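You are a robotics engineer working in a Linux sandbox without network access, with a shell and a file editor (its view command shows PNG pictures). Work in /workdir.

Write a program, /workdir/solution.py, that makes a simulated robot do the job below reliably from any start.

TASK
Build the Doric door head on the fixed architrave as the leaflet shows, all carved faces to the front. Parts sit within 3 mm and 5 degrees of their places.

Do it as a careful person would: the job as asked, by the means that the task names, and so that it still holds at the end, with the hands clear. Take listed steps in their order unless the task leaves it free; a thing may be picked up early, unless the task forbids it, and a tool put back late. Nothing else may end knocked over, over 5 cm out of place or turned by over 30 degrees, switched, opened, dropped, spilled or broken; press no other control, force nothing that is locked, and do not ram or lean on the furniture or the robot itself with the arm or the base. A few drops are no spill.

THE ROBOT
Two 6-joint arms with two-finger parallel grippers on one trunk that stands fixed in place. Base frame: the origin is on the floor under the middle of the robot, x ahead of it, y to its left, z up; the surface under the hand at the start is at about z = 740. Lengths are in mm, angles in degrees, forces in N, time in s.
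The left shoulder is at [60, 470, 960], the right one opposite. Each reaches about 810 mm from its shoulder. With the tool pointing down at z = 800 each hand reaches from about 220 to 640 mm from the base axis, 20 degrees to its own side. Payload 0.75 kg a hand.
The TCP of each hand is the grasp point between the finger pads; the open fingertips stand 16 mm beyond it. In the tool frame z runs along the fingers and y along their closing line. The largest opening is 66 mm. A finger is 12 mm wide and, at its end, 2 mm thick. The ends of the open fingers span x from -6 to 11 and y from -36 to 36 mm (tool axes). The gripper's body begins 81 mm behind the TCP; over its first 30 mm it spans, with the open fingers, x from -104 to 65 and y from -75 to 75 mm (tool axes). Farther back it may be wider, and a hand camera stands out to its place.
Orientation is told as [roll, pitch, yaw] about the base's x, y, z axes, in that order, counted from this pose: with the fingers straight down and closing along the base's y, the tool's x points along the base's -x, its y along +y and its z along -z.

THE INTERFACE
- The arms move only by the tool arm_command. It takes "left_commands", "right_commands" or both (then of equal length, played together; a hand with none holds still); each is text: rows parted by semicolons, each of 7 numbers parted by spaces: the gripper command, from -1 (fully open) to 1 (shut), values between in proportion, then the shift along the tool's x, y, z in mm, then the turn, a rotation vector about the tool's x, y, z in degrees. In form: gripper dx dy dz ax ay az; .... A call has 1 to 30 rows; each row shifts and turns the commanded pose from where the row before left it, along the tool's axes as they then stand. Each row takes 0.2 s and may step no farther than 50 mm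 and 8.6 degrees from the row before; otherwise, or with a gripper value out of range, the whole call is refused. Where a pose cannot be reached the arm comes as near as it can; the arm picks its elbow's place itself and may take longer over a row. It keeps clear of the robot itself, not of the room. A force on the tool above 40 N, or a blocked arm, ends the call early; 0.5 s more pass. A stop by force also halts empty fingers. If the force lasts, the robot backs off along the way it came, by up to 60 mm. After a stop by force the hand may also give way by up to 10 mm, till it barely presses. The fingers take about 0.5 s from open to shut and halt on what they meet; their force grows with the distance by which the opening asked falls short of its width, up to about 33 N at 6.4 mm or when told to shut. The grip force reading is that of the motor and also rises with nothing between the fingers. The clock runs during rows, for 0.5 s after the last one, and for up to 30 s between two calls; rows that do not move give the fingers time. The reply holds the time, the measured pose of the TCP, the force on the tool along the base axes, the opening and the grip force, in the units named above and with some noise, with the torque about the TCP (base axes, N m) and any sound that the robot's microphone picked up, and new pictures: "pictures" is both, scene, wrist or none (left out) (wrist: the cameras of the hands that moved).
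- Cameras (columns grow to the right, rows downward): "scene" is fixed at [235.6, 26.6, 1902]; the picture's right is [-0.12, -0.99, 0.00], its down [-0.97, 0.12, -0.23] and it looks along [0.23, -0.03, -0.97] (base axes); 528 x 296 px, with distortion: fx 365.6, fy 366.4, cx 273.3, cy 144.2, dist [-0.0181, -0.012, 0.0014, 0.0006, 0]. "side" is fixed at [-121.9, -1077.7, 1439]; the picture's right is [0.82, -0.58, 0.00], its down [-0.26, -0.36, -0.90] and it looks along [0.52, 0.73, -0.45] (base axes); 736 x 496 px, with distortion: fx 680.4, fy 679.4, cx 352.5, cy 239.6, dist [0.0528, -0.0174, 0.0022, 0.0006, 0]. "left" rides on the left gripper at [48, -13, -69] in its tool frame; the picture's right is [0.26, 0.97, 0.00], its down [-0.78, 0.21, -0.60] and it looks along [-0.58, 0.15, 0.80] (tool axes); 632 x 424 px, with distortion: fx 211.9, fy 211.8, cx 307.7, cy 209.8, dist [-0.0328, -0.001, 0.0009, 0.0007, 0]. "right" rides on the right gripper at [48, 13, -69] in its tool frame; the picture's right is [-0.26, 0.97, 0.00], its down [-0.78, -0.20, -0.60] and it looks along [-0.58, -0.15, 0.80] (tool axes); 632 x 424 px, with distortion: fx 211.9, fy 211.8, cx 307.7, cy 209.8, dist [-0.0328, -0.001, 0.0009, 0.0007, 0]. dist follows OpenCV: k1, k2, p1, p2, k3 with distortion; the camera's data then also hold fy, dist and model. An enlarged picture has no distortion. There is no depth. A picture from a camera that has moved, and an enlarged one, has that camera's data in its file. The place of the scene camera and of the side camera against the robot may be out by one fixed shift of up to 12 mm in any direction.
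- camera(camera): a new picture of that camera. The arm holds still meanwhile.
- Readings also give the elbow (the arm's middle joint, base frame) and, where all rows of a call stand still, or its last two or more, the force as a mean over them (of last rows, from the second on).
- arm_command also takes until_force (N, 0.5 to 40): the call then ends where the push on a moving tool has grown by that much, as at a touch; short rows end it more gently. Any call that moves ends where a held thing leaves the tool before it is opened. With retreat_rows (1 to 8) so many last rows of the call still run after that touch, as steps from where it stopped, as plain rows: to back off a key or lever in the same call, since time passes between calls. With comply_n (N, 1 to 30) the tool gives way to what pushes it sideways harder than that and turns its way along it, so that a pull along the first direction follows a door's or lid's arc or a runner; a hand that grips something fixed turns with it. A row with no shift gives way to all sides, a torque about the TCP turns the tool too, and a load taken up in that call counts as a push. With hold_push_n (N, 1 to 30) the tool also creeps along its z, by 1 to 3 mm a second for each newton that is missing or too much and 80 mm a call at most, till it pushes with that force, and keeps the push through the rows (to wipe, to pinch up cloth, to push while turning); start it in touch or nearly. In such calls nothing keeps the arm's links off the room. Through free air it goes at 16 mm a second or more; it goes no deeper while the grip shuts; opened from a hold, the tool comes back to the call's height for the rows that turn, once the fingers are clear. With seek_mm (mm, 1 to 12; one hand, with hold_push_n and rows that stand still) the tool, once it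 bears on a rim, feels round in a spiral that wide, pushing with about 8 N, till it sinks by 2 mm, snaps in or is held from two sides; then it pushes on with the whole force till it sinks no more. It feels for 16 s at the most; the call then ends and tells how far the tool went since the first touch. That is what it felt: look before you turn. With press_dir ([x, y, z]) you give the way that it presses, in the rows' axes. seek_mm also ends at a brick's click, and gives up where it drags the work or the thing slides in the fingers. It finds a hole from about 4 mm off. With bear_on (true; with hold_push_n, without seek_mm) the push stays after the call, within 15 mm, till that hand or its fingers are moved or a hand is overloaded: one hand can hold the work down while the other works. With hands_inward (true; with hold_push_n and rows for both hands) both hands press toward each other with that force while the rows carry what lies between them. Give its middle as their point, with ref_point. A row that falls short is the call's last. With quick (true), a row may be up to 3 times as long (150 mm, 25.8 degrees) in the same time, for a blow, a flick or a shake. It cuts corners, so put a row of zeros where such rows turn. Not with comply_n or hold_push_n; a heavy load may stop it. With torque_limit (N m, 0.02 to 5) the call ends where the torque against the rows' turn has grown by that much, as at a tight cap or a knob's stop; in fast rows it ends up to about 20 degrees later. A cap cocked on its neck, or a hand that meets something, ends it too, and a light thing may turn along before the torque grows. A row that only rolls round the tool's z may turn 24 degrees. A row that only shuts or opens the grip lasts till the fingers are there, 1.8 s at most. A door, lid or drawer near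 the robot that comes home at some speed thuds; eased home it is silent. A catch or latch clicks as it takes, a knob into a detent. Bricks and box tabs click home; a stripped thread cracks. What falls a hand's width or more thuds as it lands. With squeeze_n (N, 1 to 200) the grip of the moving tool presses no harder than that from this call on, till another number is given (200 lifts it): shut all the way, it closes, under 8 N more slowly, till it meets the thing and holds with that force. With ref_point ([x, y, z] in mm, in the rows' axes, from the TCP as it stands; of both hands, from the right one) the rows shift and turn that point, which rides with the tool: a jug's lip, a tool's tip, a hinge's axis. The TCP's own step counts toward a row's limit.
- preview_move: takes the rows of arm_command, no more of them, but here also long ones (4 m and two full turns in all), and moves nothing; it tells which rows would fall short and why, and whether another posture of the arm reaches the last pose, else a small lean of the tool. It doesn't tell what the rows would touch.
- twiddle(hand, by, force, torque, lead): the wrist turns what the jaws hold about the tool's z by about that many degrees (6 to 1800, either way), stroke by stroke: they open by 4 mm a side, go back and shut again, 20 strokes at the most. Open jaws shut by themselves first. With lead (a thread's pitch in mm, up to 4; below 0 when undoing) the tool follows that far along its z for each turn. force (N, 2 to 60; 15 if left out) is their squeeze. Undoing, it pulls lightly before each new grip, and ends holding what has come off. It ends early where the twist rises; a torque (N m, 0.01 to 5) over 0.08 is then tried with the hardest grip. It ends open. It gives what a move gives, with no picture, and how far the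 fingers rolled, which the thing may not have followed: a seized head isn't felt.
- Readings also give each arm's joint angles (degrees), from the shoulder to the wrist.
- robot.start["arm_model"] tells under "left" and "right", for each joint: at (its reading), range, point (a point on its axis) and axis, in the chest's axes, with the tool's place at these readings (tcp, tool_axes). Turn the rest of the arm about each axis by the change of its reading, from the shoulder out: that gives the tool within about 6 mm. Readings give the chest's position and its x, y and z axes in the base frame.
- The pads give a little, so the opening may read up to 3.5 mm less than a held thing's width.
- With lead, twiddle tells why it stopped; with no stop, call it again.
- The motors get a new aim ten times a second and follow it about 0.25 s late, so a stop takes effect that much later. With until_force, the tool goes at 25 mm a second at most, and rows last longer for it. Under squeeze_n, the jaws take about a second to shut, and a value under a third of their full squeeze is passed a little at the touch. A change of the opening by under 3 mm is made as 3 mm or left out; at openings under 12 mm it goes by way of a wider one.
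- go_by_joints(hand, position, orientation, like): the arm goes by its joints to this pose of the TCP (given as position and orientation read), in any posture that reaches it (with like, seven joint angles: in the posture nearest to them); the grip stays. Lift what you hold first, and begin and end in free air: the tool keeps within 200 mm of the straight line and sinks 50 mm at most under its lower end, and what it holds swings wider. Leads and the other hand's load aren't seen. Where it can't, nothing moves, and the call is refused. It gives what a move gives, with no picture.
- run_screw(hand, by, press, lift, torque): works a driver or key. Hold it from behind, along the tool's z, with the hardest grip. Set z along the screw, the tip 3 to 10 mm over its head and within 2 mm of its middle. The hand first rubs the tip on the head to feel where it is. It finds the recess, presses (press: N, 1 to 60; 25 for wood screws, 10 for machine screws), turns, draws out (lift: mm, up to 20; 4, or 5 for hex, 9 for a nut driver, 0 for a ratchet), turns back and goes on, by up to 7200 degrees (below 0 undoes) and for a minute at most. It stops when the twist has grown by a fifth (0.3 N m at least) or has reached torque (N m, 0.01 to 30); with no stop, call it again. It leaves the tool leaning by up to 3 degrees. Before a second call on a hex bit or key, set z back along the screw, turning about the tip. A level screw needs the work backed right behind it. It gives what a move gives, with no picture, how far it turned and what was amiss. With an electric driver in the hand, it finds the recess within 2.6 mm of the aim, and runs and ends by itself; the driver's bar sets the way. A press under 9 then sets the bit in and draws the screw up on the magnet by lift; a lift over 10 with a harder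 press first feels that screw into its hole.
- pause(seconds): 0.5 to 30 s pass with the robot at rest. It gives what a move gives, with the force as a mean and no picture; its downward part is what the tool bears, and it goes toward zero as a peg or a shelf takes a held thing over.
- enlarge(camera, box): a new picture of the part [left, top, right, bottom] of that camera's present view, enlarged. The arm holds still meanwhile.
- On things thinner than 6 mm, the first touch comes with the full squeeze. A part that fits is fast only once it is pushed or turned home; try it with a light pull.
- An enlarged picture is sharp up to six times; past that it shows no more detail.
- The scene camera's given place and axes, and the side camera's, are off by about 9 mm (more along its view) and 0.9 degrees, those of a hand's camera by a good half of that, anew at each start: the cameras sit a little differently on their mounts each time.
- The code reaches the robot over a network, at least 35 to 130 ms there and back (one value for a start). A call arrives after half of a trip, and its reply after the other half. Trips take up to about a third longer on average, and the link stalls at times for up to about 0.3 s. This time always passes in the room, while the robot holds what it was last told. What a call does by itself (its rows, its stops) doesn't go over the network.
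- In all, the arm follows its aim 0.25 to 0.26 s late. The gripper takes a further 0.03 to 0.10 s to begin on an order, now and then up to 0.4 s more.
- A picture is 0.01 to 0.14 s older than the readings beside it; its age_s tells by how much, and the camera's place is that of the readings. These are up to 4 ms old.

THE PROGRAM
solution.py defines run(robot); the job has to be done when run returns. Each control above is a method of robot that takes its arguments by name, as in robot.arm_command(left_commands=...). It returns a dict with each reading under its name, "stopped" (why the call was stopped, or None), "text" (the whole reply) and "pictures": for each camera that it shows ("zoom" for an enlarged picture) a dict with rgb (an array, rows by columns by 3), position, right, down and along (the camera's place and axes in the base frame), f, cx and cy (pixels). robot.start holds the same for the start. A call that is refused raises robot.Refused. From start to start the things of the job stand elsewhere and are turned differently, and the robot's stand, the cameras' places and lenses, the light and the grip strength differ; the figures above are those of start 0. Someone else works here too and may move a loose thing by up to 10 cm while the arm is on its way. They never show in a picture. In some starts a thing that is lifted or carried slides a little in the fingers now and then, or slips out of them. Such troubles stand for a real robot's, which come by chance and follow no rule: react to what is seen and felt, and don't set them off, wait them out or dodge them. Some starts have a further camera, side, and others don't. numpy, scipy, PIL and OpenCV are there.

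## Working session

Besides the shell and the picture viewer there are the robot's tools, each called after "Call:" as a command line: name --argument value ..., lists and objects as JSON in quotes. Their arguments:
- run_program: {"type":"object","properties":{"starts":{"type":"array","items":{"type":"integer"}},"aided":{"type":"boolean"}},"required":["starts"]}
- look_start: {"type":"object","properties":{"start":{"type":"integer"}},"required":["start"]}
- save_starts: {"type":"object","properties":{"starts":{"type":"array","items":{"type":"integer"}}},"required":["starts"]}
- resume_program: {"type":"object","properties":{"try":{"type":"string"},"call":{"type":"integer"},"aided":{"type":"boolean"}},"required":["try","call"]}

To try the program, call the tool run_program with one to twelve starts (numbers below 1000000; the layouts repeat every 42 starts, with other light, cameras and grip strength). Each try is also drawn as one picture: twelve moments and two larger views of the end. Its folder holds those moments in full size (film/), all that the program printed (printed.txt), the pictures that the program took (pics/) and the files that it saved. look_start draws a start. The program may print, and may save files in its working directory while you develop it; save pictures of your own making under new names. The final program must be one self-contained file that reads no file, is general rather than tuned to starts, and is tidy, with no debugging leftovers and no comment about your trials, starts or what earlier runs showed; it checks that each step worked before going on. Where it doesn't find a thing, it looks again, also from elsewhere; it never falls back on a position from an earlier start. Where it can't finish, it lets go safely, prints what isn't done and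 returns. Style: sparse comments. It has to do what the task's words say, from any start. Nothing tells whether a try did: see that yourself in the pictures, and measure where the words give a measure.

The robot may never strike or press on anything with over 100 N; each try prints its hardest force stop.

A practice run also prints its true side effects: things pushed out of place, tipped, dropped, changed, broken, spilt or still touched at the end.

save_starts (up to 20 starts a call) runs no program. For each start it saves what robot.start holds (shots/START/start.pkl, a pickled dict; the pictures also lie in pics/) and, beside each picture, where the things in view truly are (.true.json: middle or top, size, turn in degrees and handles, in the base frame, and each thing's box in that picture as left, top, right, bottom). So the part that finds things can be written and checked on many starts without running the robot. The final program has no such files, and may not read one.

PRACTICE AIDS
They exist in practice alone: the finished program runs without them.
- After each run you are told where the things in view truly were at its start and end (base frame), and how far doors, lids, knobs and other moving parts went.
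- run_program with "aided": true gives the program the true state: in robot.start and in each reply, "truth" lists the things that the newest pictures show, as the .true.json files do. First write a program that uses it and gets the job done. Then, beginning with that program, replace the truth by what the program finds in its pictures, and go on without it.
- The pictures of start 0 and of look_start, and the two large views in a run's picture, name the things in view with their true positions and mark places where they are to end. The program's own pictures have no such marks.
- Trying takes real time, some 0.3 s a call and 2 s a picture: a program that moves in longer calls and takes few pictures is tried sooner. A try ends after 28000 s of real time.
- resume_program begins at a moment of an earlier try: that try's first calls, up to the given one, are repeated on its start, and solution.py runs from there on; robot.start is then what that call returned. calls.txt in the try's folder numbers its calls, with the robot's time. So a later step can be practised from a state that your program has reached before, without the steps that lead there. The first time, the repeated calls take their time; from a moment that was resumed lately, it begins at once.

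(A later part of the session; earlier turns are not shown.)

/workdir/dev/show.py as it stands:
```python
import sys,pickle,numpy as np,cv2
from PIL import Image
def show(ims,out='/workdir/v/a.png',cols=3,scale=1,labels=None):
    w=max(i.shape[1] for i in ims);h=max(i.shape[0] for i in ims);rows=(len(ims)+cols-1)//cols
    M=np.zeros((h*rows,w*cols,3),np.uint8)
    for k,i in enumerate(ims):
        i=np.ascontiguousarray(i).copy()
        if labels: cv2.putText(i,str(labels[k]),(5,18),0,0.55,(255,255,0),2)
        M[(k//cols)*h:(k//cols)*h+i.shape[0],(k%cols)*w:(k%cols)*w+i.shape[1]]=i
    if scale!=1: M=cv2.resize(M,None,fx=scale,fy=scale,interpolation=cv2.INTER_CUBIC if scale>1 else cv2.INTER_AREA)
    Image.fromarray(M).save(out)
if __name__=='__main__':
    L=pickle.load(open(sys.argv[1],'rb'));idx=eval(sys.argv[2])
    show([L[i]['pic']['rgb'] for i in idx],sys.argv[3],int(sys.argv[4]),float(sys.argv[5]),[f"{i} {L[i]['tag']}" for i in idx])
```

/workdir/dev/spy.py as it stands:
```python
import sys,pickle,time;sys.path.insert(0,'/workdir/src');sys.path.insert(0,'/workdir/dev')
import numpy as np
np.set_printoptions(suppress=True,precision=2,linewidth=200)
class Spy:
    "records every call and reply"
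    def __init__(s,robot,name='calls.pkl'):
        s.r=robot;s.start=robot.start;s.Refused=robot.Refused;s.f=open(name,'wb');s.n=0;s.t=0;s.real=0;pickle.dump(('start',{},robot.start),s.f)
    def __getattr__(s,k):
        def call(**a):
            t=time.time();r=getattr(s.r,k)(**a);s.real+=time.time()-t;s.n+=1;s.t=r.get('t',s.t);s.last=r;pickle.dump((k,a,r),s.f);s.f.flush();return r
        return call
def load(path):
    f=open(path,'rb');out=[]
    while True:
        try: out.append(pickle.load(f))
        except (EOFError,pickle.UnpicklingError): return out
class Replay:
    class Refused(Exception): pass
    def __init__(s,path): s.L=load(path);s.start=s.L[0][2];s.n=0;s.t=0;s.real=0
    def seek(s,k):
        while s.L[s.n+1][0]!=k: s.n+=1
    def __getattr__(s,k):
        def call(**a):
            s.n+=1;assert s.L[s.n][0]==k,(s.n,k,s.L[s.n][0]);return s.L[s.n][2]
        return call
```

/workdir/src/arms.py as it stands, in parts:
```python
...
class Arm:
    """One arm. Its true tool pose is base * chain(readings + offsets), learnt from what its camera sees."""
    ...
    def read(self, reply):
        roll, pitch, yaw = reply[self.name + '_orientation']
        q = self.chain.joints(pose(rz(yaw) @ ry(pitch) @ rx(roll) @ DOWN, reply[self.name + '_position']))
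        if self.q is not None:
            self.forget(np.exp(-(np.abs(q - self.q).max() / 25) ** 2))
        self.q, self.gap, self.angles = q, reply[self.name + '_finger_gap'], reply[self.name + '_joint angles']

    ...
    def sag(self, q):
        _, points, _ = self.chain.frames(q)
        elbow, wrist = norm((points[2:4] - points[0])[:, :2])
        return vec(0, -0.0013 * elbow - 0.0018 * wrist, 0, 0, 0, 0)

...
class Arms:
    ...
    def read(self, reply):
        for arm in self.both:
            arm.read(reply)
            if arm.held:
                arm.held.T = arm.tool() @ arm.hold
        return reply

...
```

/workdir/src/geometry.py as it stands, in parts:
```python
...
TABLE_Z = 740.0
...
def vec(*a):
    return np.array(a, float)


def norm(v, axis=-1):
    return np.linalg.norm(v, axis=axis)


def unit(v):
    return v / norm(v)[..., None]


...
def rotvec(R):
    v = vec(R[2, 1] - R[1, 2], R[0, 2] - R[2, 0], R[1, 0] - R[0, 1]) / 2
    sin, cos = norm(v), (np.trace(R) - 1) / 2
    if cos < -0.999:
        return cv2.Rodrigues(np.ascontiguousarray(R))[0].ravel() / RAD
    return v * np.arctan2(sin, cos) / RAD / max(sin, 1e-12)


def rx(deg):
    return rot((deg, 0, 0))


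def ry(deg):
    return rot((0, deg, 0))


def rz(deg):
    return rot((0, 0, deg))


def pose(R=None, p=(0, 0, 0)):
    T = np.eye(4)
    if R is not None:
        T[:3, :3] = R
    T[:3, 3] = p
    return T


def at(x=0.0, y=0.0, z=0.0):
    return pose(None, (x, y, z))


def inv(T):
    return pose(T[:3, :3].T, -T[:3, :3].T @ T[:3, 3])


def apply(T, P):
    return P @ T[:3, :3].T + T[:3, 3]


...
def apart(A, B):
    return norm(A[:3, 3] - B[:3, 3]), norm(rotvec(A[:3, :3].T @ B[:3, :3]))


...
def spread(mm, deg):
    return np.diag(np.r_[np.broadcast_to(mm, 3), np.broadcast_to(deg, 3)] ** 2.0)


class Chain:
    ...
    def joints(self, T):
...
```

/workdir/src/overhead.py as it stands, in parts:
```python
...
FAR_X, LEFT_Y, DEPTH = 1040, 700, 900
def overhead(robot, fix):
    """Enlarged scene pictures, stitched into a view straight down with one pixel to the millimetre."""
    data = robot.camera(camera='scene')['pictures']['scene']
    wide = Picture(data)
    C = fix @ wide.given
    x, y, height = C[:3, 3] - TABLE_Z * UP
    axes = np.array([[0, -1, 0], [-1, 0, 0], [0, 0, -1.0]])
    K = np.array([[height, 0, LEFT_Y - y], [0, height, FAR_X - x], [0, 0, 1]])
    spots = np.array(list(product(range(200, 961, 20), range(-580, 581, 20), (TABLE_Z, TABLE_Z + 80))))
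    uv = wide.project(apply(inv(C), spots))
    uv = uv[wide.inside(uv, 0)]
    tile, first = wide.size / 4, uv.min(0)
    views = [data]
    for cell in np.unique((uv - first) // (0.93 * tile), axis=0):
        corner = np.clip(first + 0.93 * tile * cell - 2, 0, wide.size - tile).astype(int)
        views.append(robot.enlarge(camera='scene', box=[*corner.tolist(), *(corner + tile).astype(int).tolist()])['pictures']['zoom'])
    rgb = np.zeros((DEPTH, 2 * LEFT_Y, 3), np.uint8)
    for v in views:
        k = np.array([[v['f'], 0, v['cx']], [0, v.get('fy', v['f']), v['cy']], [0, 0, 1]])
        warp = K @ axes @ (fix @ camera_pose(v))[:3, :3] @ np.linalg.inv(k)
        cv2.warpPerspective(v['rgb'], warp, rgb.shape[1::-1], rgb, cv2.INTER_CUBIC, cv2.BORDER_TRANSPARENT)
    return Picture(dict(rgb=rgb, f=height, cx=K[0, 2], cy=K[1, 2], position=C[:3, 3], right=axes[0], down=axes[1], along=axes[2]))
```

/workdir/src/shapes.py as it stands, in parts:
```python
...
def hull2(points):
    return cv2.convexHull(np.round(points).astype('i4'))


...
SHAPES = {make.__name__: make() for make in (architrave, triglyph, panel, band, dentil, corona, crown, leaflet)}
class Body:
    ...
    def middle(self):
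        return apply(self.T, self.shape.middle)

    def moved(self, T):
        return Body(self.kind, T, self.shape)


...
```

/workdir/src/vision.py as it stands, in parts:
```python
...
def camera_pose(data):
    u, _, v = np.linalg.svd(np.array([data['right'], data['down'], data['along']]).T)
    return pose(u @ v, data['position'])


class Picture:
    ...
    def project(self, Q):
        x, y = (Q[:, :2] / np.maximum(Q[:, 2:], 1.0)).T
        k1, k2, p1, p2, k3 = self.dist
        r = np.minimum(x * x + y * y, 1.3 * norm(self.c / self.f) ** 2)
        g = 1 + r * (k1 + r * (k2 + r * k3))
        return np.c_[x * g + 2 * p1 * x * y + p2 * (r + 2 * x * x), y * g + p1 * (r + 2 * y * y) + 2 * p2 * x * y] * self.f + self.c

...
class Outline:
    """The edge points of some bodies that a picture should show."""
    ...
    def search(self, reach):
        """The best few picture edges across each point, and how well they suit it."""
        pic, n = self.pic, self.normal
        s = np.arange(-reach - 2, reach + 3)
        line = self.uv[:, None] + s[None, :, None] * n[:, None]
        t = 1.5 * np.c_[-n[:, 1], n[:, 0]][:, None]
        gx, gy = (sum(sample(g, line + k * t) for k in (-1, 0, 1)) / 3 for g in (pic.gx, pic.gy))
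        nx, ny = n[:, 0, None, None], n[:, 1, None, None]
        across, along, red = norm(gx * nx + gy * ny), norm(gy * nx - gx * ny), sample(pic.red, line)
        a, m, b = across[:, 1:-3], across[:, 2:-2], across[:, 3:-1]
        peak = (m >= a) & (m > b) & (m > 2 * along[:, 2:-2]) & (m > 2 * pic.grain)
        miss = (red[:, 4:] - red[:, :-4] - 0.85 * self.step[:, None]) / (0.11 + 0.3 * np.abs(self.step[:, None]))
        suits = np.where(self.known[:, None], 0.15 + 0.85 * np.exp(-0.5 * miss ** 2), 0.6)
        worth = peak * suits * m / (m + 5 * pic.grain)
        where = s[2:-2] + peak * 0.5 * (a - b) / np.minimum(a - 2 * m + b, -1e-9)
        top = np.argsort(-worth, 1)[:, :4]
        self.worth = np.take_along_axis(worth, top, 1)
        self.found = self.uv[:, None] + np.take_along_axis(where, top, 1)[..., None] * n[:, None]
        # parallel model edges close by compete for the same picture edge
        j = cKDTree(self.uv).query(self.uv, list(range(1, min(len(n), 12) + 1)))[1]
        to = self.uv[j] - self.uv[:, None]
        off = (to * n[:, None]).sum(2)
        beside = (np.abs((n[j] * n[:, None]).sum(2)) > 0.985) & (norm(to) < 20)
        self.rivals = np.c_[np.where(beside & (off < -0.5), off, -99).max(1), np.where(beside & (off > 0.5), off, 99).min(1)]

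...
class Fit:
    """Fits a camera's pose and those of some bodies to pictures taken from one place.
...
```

```bash
cd /workdir; sed -i 's/^REDNESS = .*/REDNESS = vec(0.0, 0.18, 0.28, 0.5, 0.41, 0.15, 0.0, 0.0)/' src/shapes.py; sed -i 's/ - 0.85 \* self.step\[:, None\])/ - self.step[:, None])/' src/vision.py
python - <<'EOF'
s=open('/workdir/src/overhead.py').read()
s=s[:s.index("    rgb = np.zeros((DEPTH")]+'''    rgb = np.zeros((DEPTH, 2 * LEFT_Y, 3), np.uint8)
    for v in views:
        k = np.array([[v['f'], 0, v['cx']], [0, v.get('fy', v['f']), v['cy']], [0, 0, 1]])
        warp = K @ axes @ (fix @ camera_pose(v))[:3, :3] @ np.linalg.inv(k)
        layer = cv2.warpPerspective(v['rgb'], warp, rgb.shape[1::-1], flags=cv2.INTER_CUBIC, borderMode=cv2.BORDER_REPLICATE)
        covers = cv2.warpPerspective(v['rgb'][..., 0] | 1, warp, rgb.shape[1::-1], flags=cv2.INTER_NEAREST) > 0
        gain = np.median((rgb[covers][::50] + 1.0) / (layer[covers][::50] + 1.0), 0) if v is not data and covers.any() else 1
        rgb[covers] = np.clip(layer[covers] * gain, 1, 255)
    return Picture(dict(rgb=rgb, f=height, cx=K[0, 2], cy=K[1, 2], position=C[:3, 3], right=axes[0], down=axes[1], along=axes[2]))


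RESTS = [np.eye(3), rx(90), rx(-90), rx(180), ry(90), ry(-90)]
TINTS = dict(leaflet=(0.06, 0.9), architrave=(0.08, 0.36), corona=(0.08, 0.3), band=(0.08, 0.3), crown=(0.3, 0.9),
             triglyph=(0.28, 0.9), panel=(0.07, 0.29), dentil=(0.24, 0.62))
LYING = spread((15, 15, 0.2), (0.2, 0.2, 15))


def laid(shape, R, spot):
    """The pose of a part turned by R that rests with its middle over a spot."""
    p = spot - R @ shape.middle
    p[2] = spot[2] - (shape.corners @ R[2]).min()
    return pose(R, p)


class TopView:
    """Finds parts in the view from above by their tint and outline; it works at half size."""

    def __init__(self, pic):
        self.pic, self.C = pic, pic.given
        self.red = cv2.resize(pic.red - np.median(pic.red[150:750, 200:1200]), None, fx=0.5, fy=0.5, interpolation=cv2.INTER_AREA)
        green = ((np.abs(self.red) < 0.055) & (pic.rgb[::2, ::2, 1] > 0)).astype('u1')
        _, labels, stats, _ = cv2.connectedComponentsWithStats(cv2.morphologyEx(green, cv2.MORPH_OPEN, np.ones((9, 9))))
        table = np.argwhere(labels == 1 + stats[1:, 4].argmax())[:, ::-1]
        self.spare = cv2.fillConvexPoly(np.zeros(green.shape, 'f4'), hull2(table), 1)
        self.known = []

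    def silhouette(self, body):
        uv = [(self.pic.project(apply(inv(self.C) @ body.T, piece)) - 0.5) / 2 for piece in body.shape.pieces]
        corner = np.floor(np.vstack(uv).min(0)).astype(int) - 3
        mask = np.zeros((np.ceil(np.vstack(uv).max(0)).astype(int) + 4 - corner)[::-1], 'u1')
        for points in uv:
            cv2.fillConvexPoly(mask, hull2(8 * (points - corner)), 1, shift=3)
        return mask, corner

    def claim(self, body):
        mask, corner = self.silhouette(body)
        self.spare *= 1 - cv2.warpAffine(cv2.dilate(mask, np.ones((3, 3))), np.c_[np.eye(2), corner], self.spare.shape[::-1])
        self.known.append(body)

    def tint(self, kind):
        lo, hi = TINTS[kind]
        return np.clip(np.minimum(self.red - lo, hi - self.red) / 0.03, -1, 1) * self.spare

    def slide(self, body, tint, reach):
        """The best place for a body within `reach` mm, and how well its silhouette suits there."""
        mask, corner = self.silhouette(body)
        ring = cv2.dilate(mask, np.ones((5, 5))) - mask
        pattern, r = (mask / mask.sum() - 0.6 * ring / ring.sum()).astype('f4'), int(reach / 2)
        window = cv2.warpAffine(tint, np.c_[np.eye(2), r - corner], (mask.shape[1] + 2 * r, mask.shape[0] + 2 * r))
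        _, score, _, (u, v) = cv2.minMaxLoc(cv2.matchTemplate(window, pattern, cv2.TM_CCORR))
        scale = 2 * (self.C[2, 3] - body.middle[2]) / self.pic.f[0]
        return score / 1.6, body.moved(at(scale * (r - v), scale * (r - u)) @ body.T)

    def refine(self, body, tint):
        fit = Fit([self.pic], self.C, None, [body], {body: (body.T, LYING)}, self.known, (4, 3, 2, 1.2, 0.8, 0.8), 200)
        body = body.moved(fit.T[body])
        return max(self.slide(body, tint, 3)[0], 0) * fit.score, body

    def explain(self, kind, blob, tint, rests):
        """The pose of that kind of part that suits a blob best."""
        shape = SHAPES[kind]
        depth = cv2.distanceTransform(blob.astype('u1'), cv2.DIST_L2, 3)
        core = np.argwhere(depth > 0.75 * depth.max())
        v, u = core[norm(core - core.mean(0)).argmin()]
        ray = unit(self.C[:3, :3] @ np.r_[(vec(2 * u, 2 * v) - self.pic.c) / self.pic.f, 1])
        spot = self.C[:3, 3] + ray * (TABLE_Z + shape.middle[2] - self.C[2, 3]) / ray[2]
        spot[2], size = TABLE_Z, norm(shape.hi - shape.lo)
        yaws = np.arange(-105, -74, 1.5) if kind in ('leaflet', 'architrave') else np.arange(0, 360, 2.5 if size > 200 else 12)
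        tried = [self.slide(Body(kind, laid(shape, rz(yaw) @ R, spot)), tint, min(0.5 * size, 120)) for R in rests for yaw in yaws]
        tried.sort(key=lambda t: -t[0])
        picked = []
        for score, body in tried:
            if score > max(0.3, tried[0][0] - 0.2) and all(apart(body.T, other.T)[1] > 28 for other in picked):
                picked.append(body)
        results = [self.refine(self.slide(body, tint, 10)[1], tint) for body in picked[:4 + 4 * len(rests)]]
        return max(((score * (1 if body.T[2, 2] > 0.9 else 0.9), body) for score, body in results), default=(0, None), key=lambda r: r[0])

    def find(self, kind, count, tumbled=False):
        """Up to `count` parts of a kind among what is not yet claimed."""
        sizes = np.sort(SHAPES[kind].hi - SHAPES[kind].lo)
        rests = RESTS[:1 if not tumbled else 4 if sizes[2] > 200 else 6]
        found, results = [], {}
        while len(found) < count:
            tint = self.tint(kind)
            _, labels, stats, _ = cv2.connectedComponentsWithStats(cv2.morphologyEx((tint > 0).astype('u1'), cv2.MORPH_OPEN, np.ones((4, 4))))
            blobs = {tuple(s): labels == i for i, s in enumerate(stats) if i and 4 * s[4] > 0.3 * sizes[0] * sizes[2 if sizes[2] > 200 else 1]}
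            results = {key: results.get(key) or self.explain(kind, blob, tint, rests) for key, blob in blobs.items()}
            score, body = max(results.values(), default=(0, None), key=lambda r: r[0])
            if score < 0.1:
                break
            body.score = score
            self.claim(body)
            found.append(body)
        return found
'''
open('/workdir/src/overhead.py','w').write(s)
EOF
cat > dev/draw.py <<'EOF'
import sys;sys.path.insert(0,'/workdir/src')
from vision import *
def overlay(pic,C,bodies,others=(),scale=1,col=(255,0,255),im=None):
    im=cv2.resize(pic.rgb,None,fx=scale,fy=scale,interpolation=cv2.INTER_CUBIC) if im is None else im
    if not bodies: return im
    o=Outline(pic,C,bodies,others,2.0,4000)
    for u,v in (o.uv+.5)*scale-.5: im[int(round(v)),int(round(u))]=col
    return im
EOF
cat > /tmp/a.py <<'EOF'
import sys,time,json;sys.path.insert(0,'/workdir/dev')
from spy import *
from overhead import *
from show import show
from draw import overlay
ims=[]
for s in (0,8,9,12):
    r=Replay(f'runs/010_start{s}/calls.pkl');r.seek('camera');p=overhead(r,np.eye(4));t=time.time()
    V=TopView(p)
    for k,n in dict(leaflet=1,architrave=1,corona=1,band=1,crown=1,triglyph=4,panel=3,dentil=8).items():
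        t=time.time();F=V.find(k,n);print(s,k,round(time.time()-t,1),[(round(b.score,2),round(rotvec(b.T[:3,:3])[2])) for b in F])
    ims.append(overlay(p,V.C,V.known)[:800,100:1350])
show(ims,cols=2,scale=0.75)
EOF
python /tmp/a.py
```

```text
0 leaflet 0.4 [(np.float64(0.18), -91)]
0 architrave 0.3 [(np.float64(0.56), -90)]
0 corona 2.0 [(np.float64(0.7), -1)]
0 band 0.5 [(np.float64(0.62), -1)]
0 crown 1.5 [(np.float64(0.56), 7)]
0 triglyph 0.5 [(np.float64(0.45), -100), (np.float64(0.43), -72), (np.float64(0.35), -114), (np.float64(0.34), -90)]
0 panel 0.2 [(np.float64(0.59), -115), (np.float64(0.58), -124), (np.float64(0.56), -105)]
0 dentil 1.3 [(np.float64(0.35), -87), (np.float64(0.34), -68), (np.float64(0.33), -120), (np.float64(0.31), -103), (np.float64(0.3), -75), (np.float64(0.3), -103), (np.float64(0.29), -108), (np.float64(0.26), -90)]
8 leaflet 0.3 []
8 architrave 0.3 [(np.float64(0.42), -89)]
8 corona 2.5 [(np.float64(0.49), -177)]
8 band 1.0 [(np.float64(0.63), -3)]
8 crown 1.6 [(np.float64(0.48), 5)]
8 triglyph 0.5 [(np.float64(0.42), 82), (np.float64(0.3), -71), (np.float64(0.3), -114), (np.float64(0.32), -93)]
8 panel 0.6 [(np.float64(0.47), -77), (np.float64(0.46), -97), (np.float64(0.45), -105)]
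8 dentil 1.7 [(np.float64(0.37), -49), (np.float64(0.34), -114), (np.float64(0.33), -111), (np.float64(0.33), -83), (np.float64(0.32), -70), (np.float64(0.32), -115), (np.float64(0.3), -80), (np.float64(0.29), -58)]
9 leaflet 0.4 [(np.float64(0.34), -90)]
9 architrave 0.3 [(np.float64(0.57), -91)]
9 corona 1.7 [(np.float64(0.74), 1)]
9 band 0.4 [(np.float64(0.61), -4)]
9 crown 0.4 [(np.float64(0.38), 179)]
9 triglyph 0.4 [(np.float64(0.46), -107), (np.float64(0.46), -118), (np.float64(0.42), 82), (np.float64(0.39), -99)]
9 panel 0.3 [(np.float64(0.66), -97), (np.float64(0.6), -60), (np.float64(0.59), -77)]
9 dentil 1.2 [(np.float64(0.4), -84), (np.float64(0.37), -58), (np.float64(0.37), -62), (np.float64(0.36), -72), (np.float64(0.33), -71), (np.float64(0.33), -71), (np.float64(0.32), -63), (np.float64(0.31), -106)]
12 leaflet 0.3 [(np.float64(0.13), -88)]
12 architrave 0.3 [(np.float64(0.39), -90)]
12 corona 1.5 [(np.float64(0.46), 178)]
12 band 0.8 [(np.float64(0.49), 0)]
12 crown 1.1 [(np.float64(0.34), 5)]
12 triglyph 0.4 [(np.float64(0.44), -74), (np.float64(0.43), 71), (np.float64(0.41), -82), (np.float64(0.37), -56)]
12 panel 0.6 [(np.float64(0.51), -87), (np.float64(0.46), -90), (np.float64(0.52), -70)]
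12 dentil 1.3 [(np.float64(0.35), -105), (np.float64(0.34), -118), (np.float64(0.33), -65), (np.float64(0.32), -110), (np.float64(0.32), -97), (np.float64(0.32), -86), (np.float64(0.31), -115), (np.float64(0.3), -86)]
```

View /workdir/v/a.png

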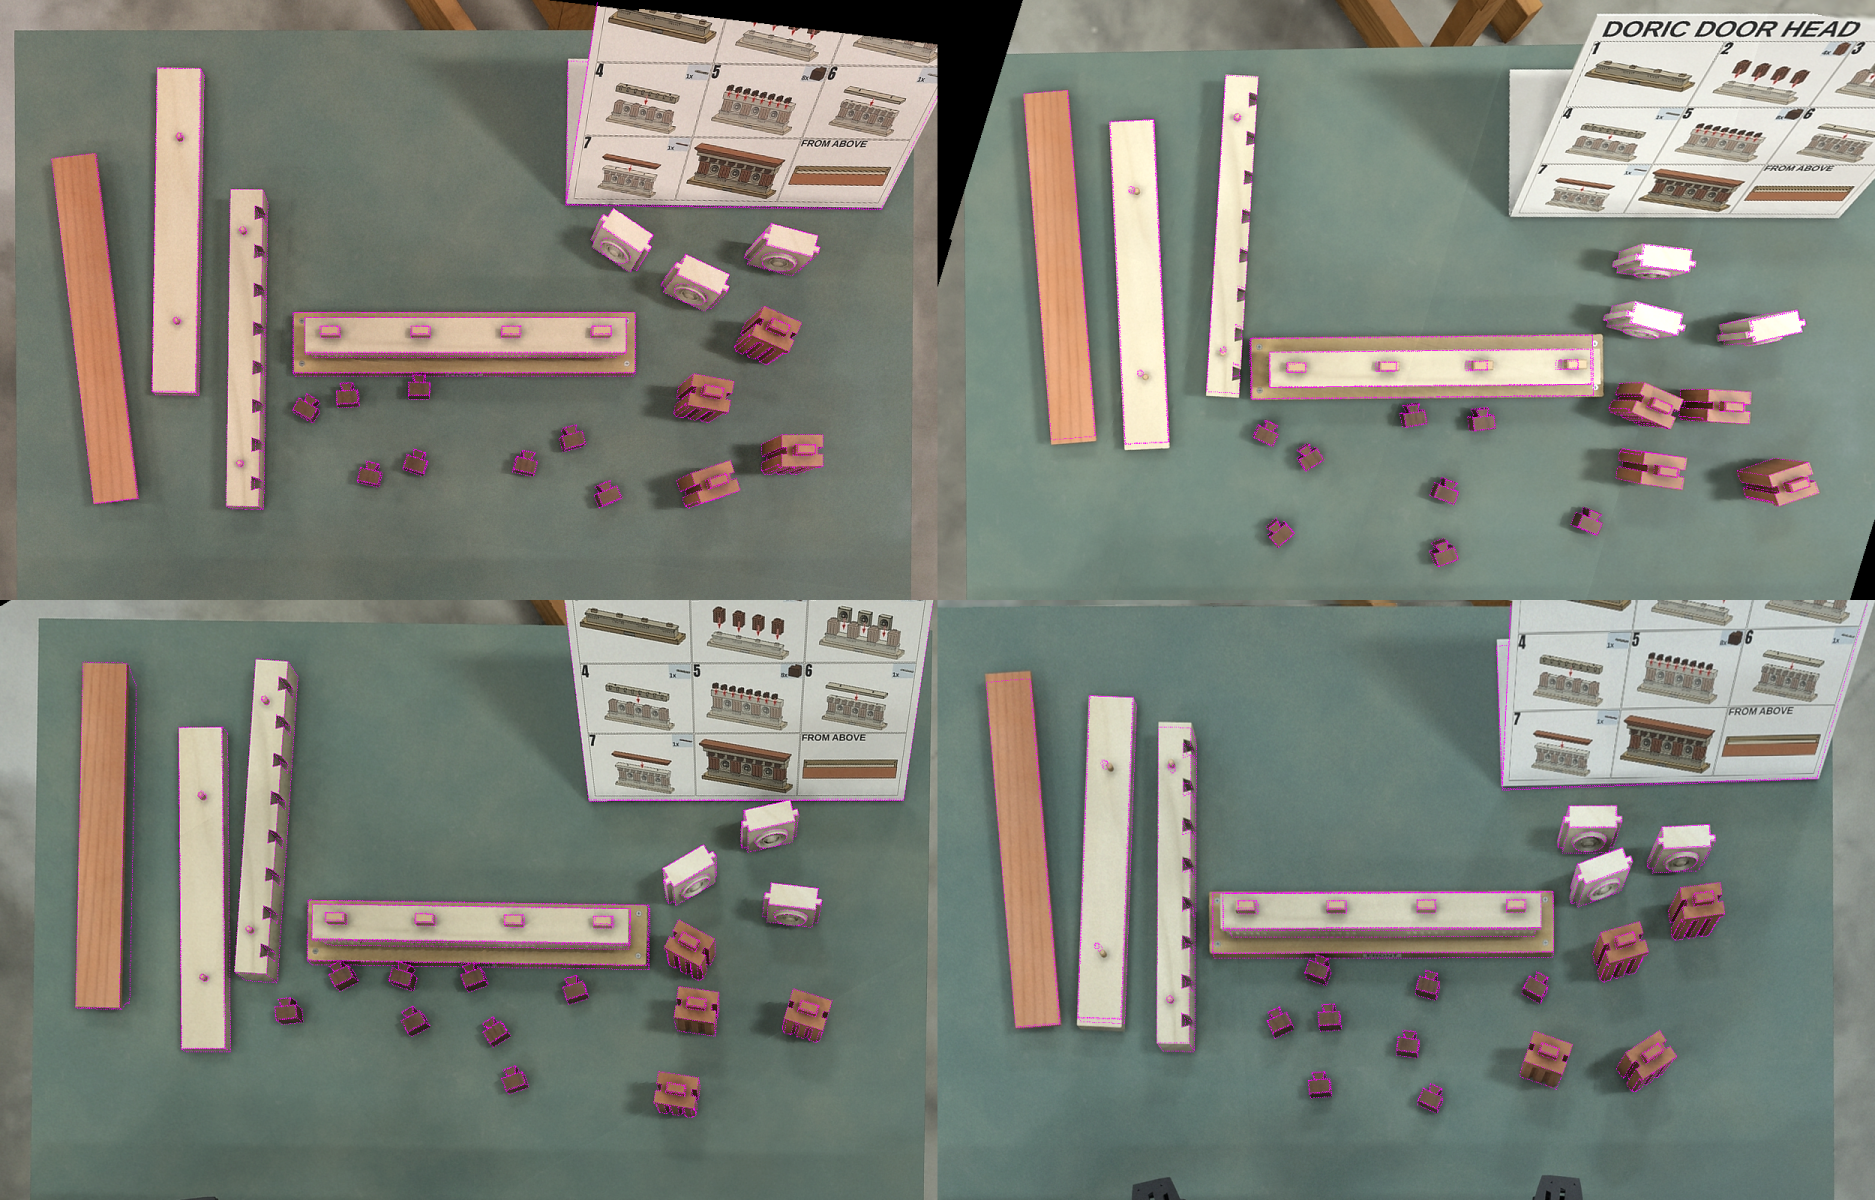

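```bash
cd /workdir; cat > /tmp/a.py <<'EOF'
import sys,json,glob;sys.path.insert(0,'/workdir/dev')
from spy import *
from overhead import *
for s in range(20):
    th={}
    for f in glob.glob(f'shots/{s}/pics/*.true.json'):
        for t in json.load(open(f))['things']: th[(t['name'],tuple(t['centre']))]=t
    out=[]
    for t in th.values():
        if 'panel' in t['name']:
            T=pose(rz(t['yaw']),[*t['centre'][:2],740]);best=(999,)
            for x in (-23,0,23):
                for a in range(-60,61,5):
                    w=apply(T,vec(x,3,57)+208*vec(np.sin(a*RAD),0,np.cos(a*RAD)));best=min(best,(round(norm(w-[60,-470,960])),a))
            out.append((*map(int,t['centre'][:2]),int(t['yaw']),best[0]))
    print(s,sorted(out,key=lambda o:o[3]))
EOF
python /tmp/a.py
```

```text
0 [(640, -319, -115, 502), (695, -222, -124, 533), (682, -431, -105, 595)]
1 [(677, -221, -110, 556), (640, -450, -103, 564), (687, -329, -70, 641)]
2 [(641, -504, -101, 580), (651, -304, -74, 618), (705, -433, -102, 626)]
3 [(634, -461, -57, 503), (628, -286, -94, 559), (699, -338, -102, 606)]
4 [(624, -432, -91, 567), (649, -235, -65, 637), (702, -368, -85, 652)]
5 [(611, -461, -105, 533), (630, -317, -97, 552), (697, -255, -73, 676)]
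6 [(611, -297, -95, 539), (637, -438, -98, 570), (707, -412, -104, 618)]
7 [(643, -474, -63, 528), (613, -293, -83, 573), (694, -272, -85, 652)]
8 [(623, -289, -105, 517), (612, -434, -78, 551), (697, -302, -98, 615)]
9 [(604, -436, -96, 541), (641, -302, -59, 588), (707, -405, -76, 647)]
10 [(606, -457, -81, 545), (633, -327, -83, 589), (717, -363, -89, 662)]
11 [(616, -321, -119, 465), (685, -464, -66, 581), (687, -321, -99, 603)]
12 [(617, -304, -70, 584), (653, -408, -87, 600), (679, -290, -90, 622)]
13 [(620, -395, -73, 561), (649, -254, -76, 627), (706, -362, -93, 643)]
14 [(633, -335, -109, 516), (683, -464, -90, 627), (703, -354, -94, 636)]
15 [(620, -461, -77, 551), (673, -357, -68, 614), (700, -516, -96, 645)]
16 [(683, -310, -123, 518), (618, -527, -85, 554), (620, -413, -78, 563)]
17 [(645, -229, -118, 499), (634, -372, -92, 573), (693, -393, -100, 613)]
18 [(627, -320, -72, 590), (723, -375, -91, 664), (717, -220, -88, 670)]
19 [(627, -264, -85, 586), (654, -433, -98, 586), (700, -264, -46, 616)]
```

```bash
cd /workdir; for s in 8 9 12; do grep down runs/010_start$s/log.txt | sed 's/.*\] \[\(.*\)\] \[\(.*\)\]$/\1 | \2/'; echo; done
cat > /tmp/a.py <<'EOF'
import sys;sys.path.insert(0,'/workdir/dev')
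from spy import *
from overhead import *
# lag of each joint against its direction of motion, from the recorded calls
for s in (0,8,9,12):
  L=load(f'runs/010_start{s}/calls.pkl')
  for name in ('left','right'):
    a=Arm(name,L[0][2]);U=None;rec=[]
    for k,args,r in L[1:]:
        if name+'_position' not in r: continue
        q0=a.q.copy();a.read(r)
        if k=='go_by_joints' and args['hand']==name:
            ro,pi,ya=args['orientation'];U=pose(rz(ya)@ry(pi)@rx(ro)@DOWN,args['position'])
        if k=='arm_command' and name+'_commands' in args:
            for row in args[name+'_commands'].split(';'):
                v=np.array(row.split(),float);U=U@pose(rot(v[4:]),v[1:4])
            rec.append((a.q-q0,a.chain.joints(U)-a.q-a.sag(a.q)))
    d,l=np.array(rec).transpose(1,0,2)
    up=[np.median(l[d[:,j]>.12,j]) for j in range(6)];dn=[np.median(l[d[:,j]<-.12,j]) for j in range(6)]
    print(s,name,'half',(np.array(up)-dn)/2,'mid',(np.array(up)+dn)/2)
EOF
python /tmp/a.py
```

```text
0.16 0.88 0.38 0.13 0.07 0.09 | -0.03 -0.07 -0.52 -0.25  0.05  0.12
0.14 0.81 0.32 0.15 0.05 0.16 |  0.03  0.09 -0.61 -0.08 -0.01  0.23
0.13 0.75 0.28 0.21 0.1  0.09 |  0.05  0.28 -0.59  0.13 -0.08 -0.12
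0.12 0.95 0.44 0.31 0.21 0.18 | -0.08 -0.19 -0.6  -0.11  0.04 -0.04

0.15 0.86 0.39 0.14 0.15 0.16 | -0.06 -0.31 -0.15  0.01 -0.17 -0.28
0.14 0.93 0.31 0.14 0.09 0.09 |  0.05 -0.01 -0.4   0.06 -0.29 -0.35
0.14 0.78 0.25 0.1  0.12 0.04 | -0.11  0.   -0.06  0.55 -0.64 -0.35
0.14 0.84 0.35 0.05 0.14 0.04 | -0.07 -0.12 -0.02 -0.23 -0.43  0.18

0.09 0.85 0.27 0.18 0.17 0.12 | -0.16 -0.07 -0.21 -0.01  0.01 -0.17
0.09 0.84 0.28 0.14 0.18 0.15 | -0.11  0.13 -0.62 -0.02  0.19  0.07
0.07 0.83 0.27 0.23 0.1  0.28 |  0.    0.03 -0.34  0.14 -0.19 -0.03
0.06 0.85 0.25 0.14 0.1  0.1  | -0.09  0.21 -0.8  -0.09  0.01 -0.08

0 left half [0.11 0.77 0.16 0.12 0.03 0.07] mid [-0.09 -0.06 -0.44 -0.1  -0.09 -0.01]
0 right half [0.09 0.84 0.28 0.23 0.14 0.13] mid [-0.02  0.03 -0.48 -0.    0.02 -0.03]
8 left half [0.12 0.89 0.37 0.14 0.13 0.1 ] mid [-0.01 -0.08 -0.53 -0.01 -0.02  0.05]
8 right half [0.12 0.88 0.36 0.21 0.1  0.1 ] mid [-0.04 -0.   -0.45  0.01 -0.08  0.01]
9 left half [0.12 0.83 0.43 0.2  0.15 0.14] mid [-0.03  0.08 -0.71 -0.1  -0.   -0.02]
9 right half [0.13 0.73 0.33 0.24 0.12 0.02] mid [-0.07  0.1  -0.49  0.02 -0.09 -0.05]
12 left half [0.1  0.78 0.27 0.21 0.13 0.07] mid [-0.07 -0.03 -0.35  0.04 -0.01 -0.06]
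12 right half [0.07 0.76 0.22 0.19 0.04 0.13] mid [ 0.    0.01 -0.55  0.01 -0.12 -0.03]
```

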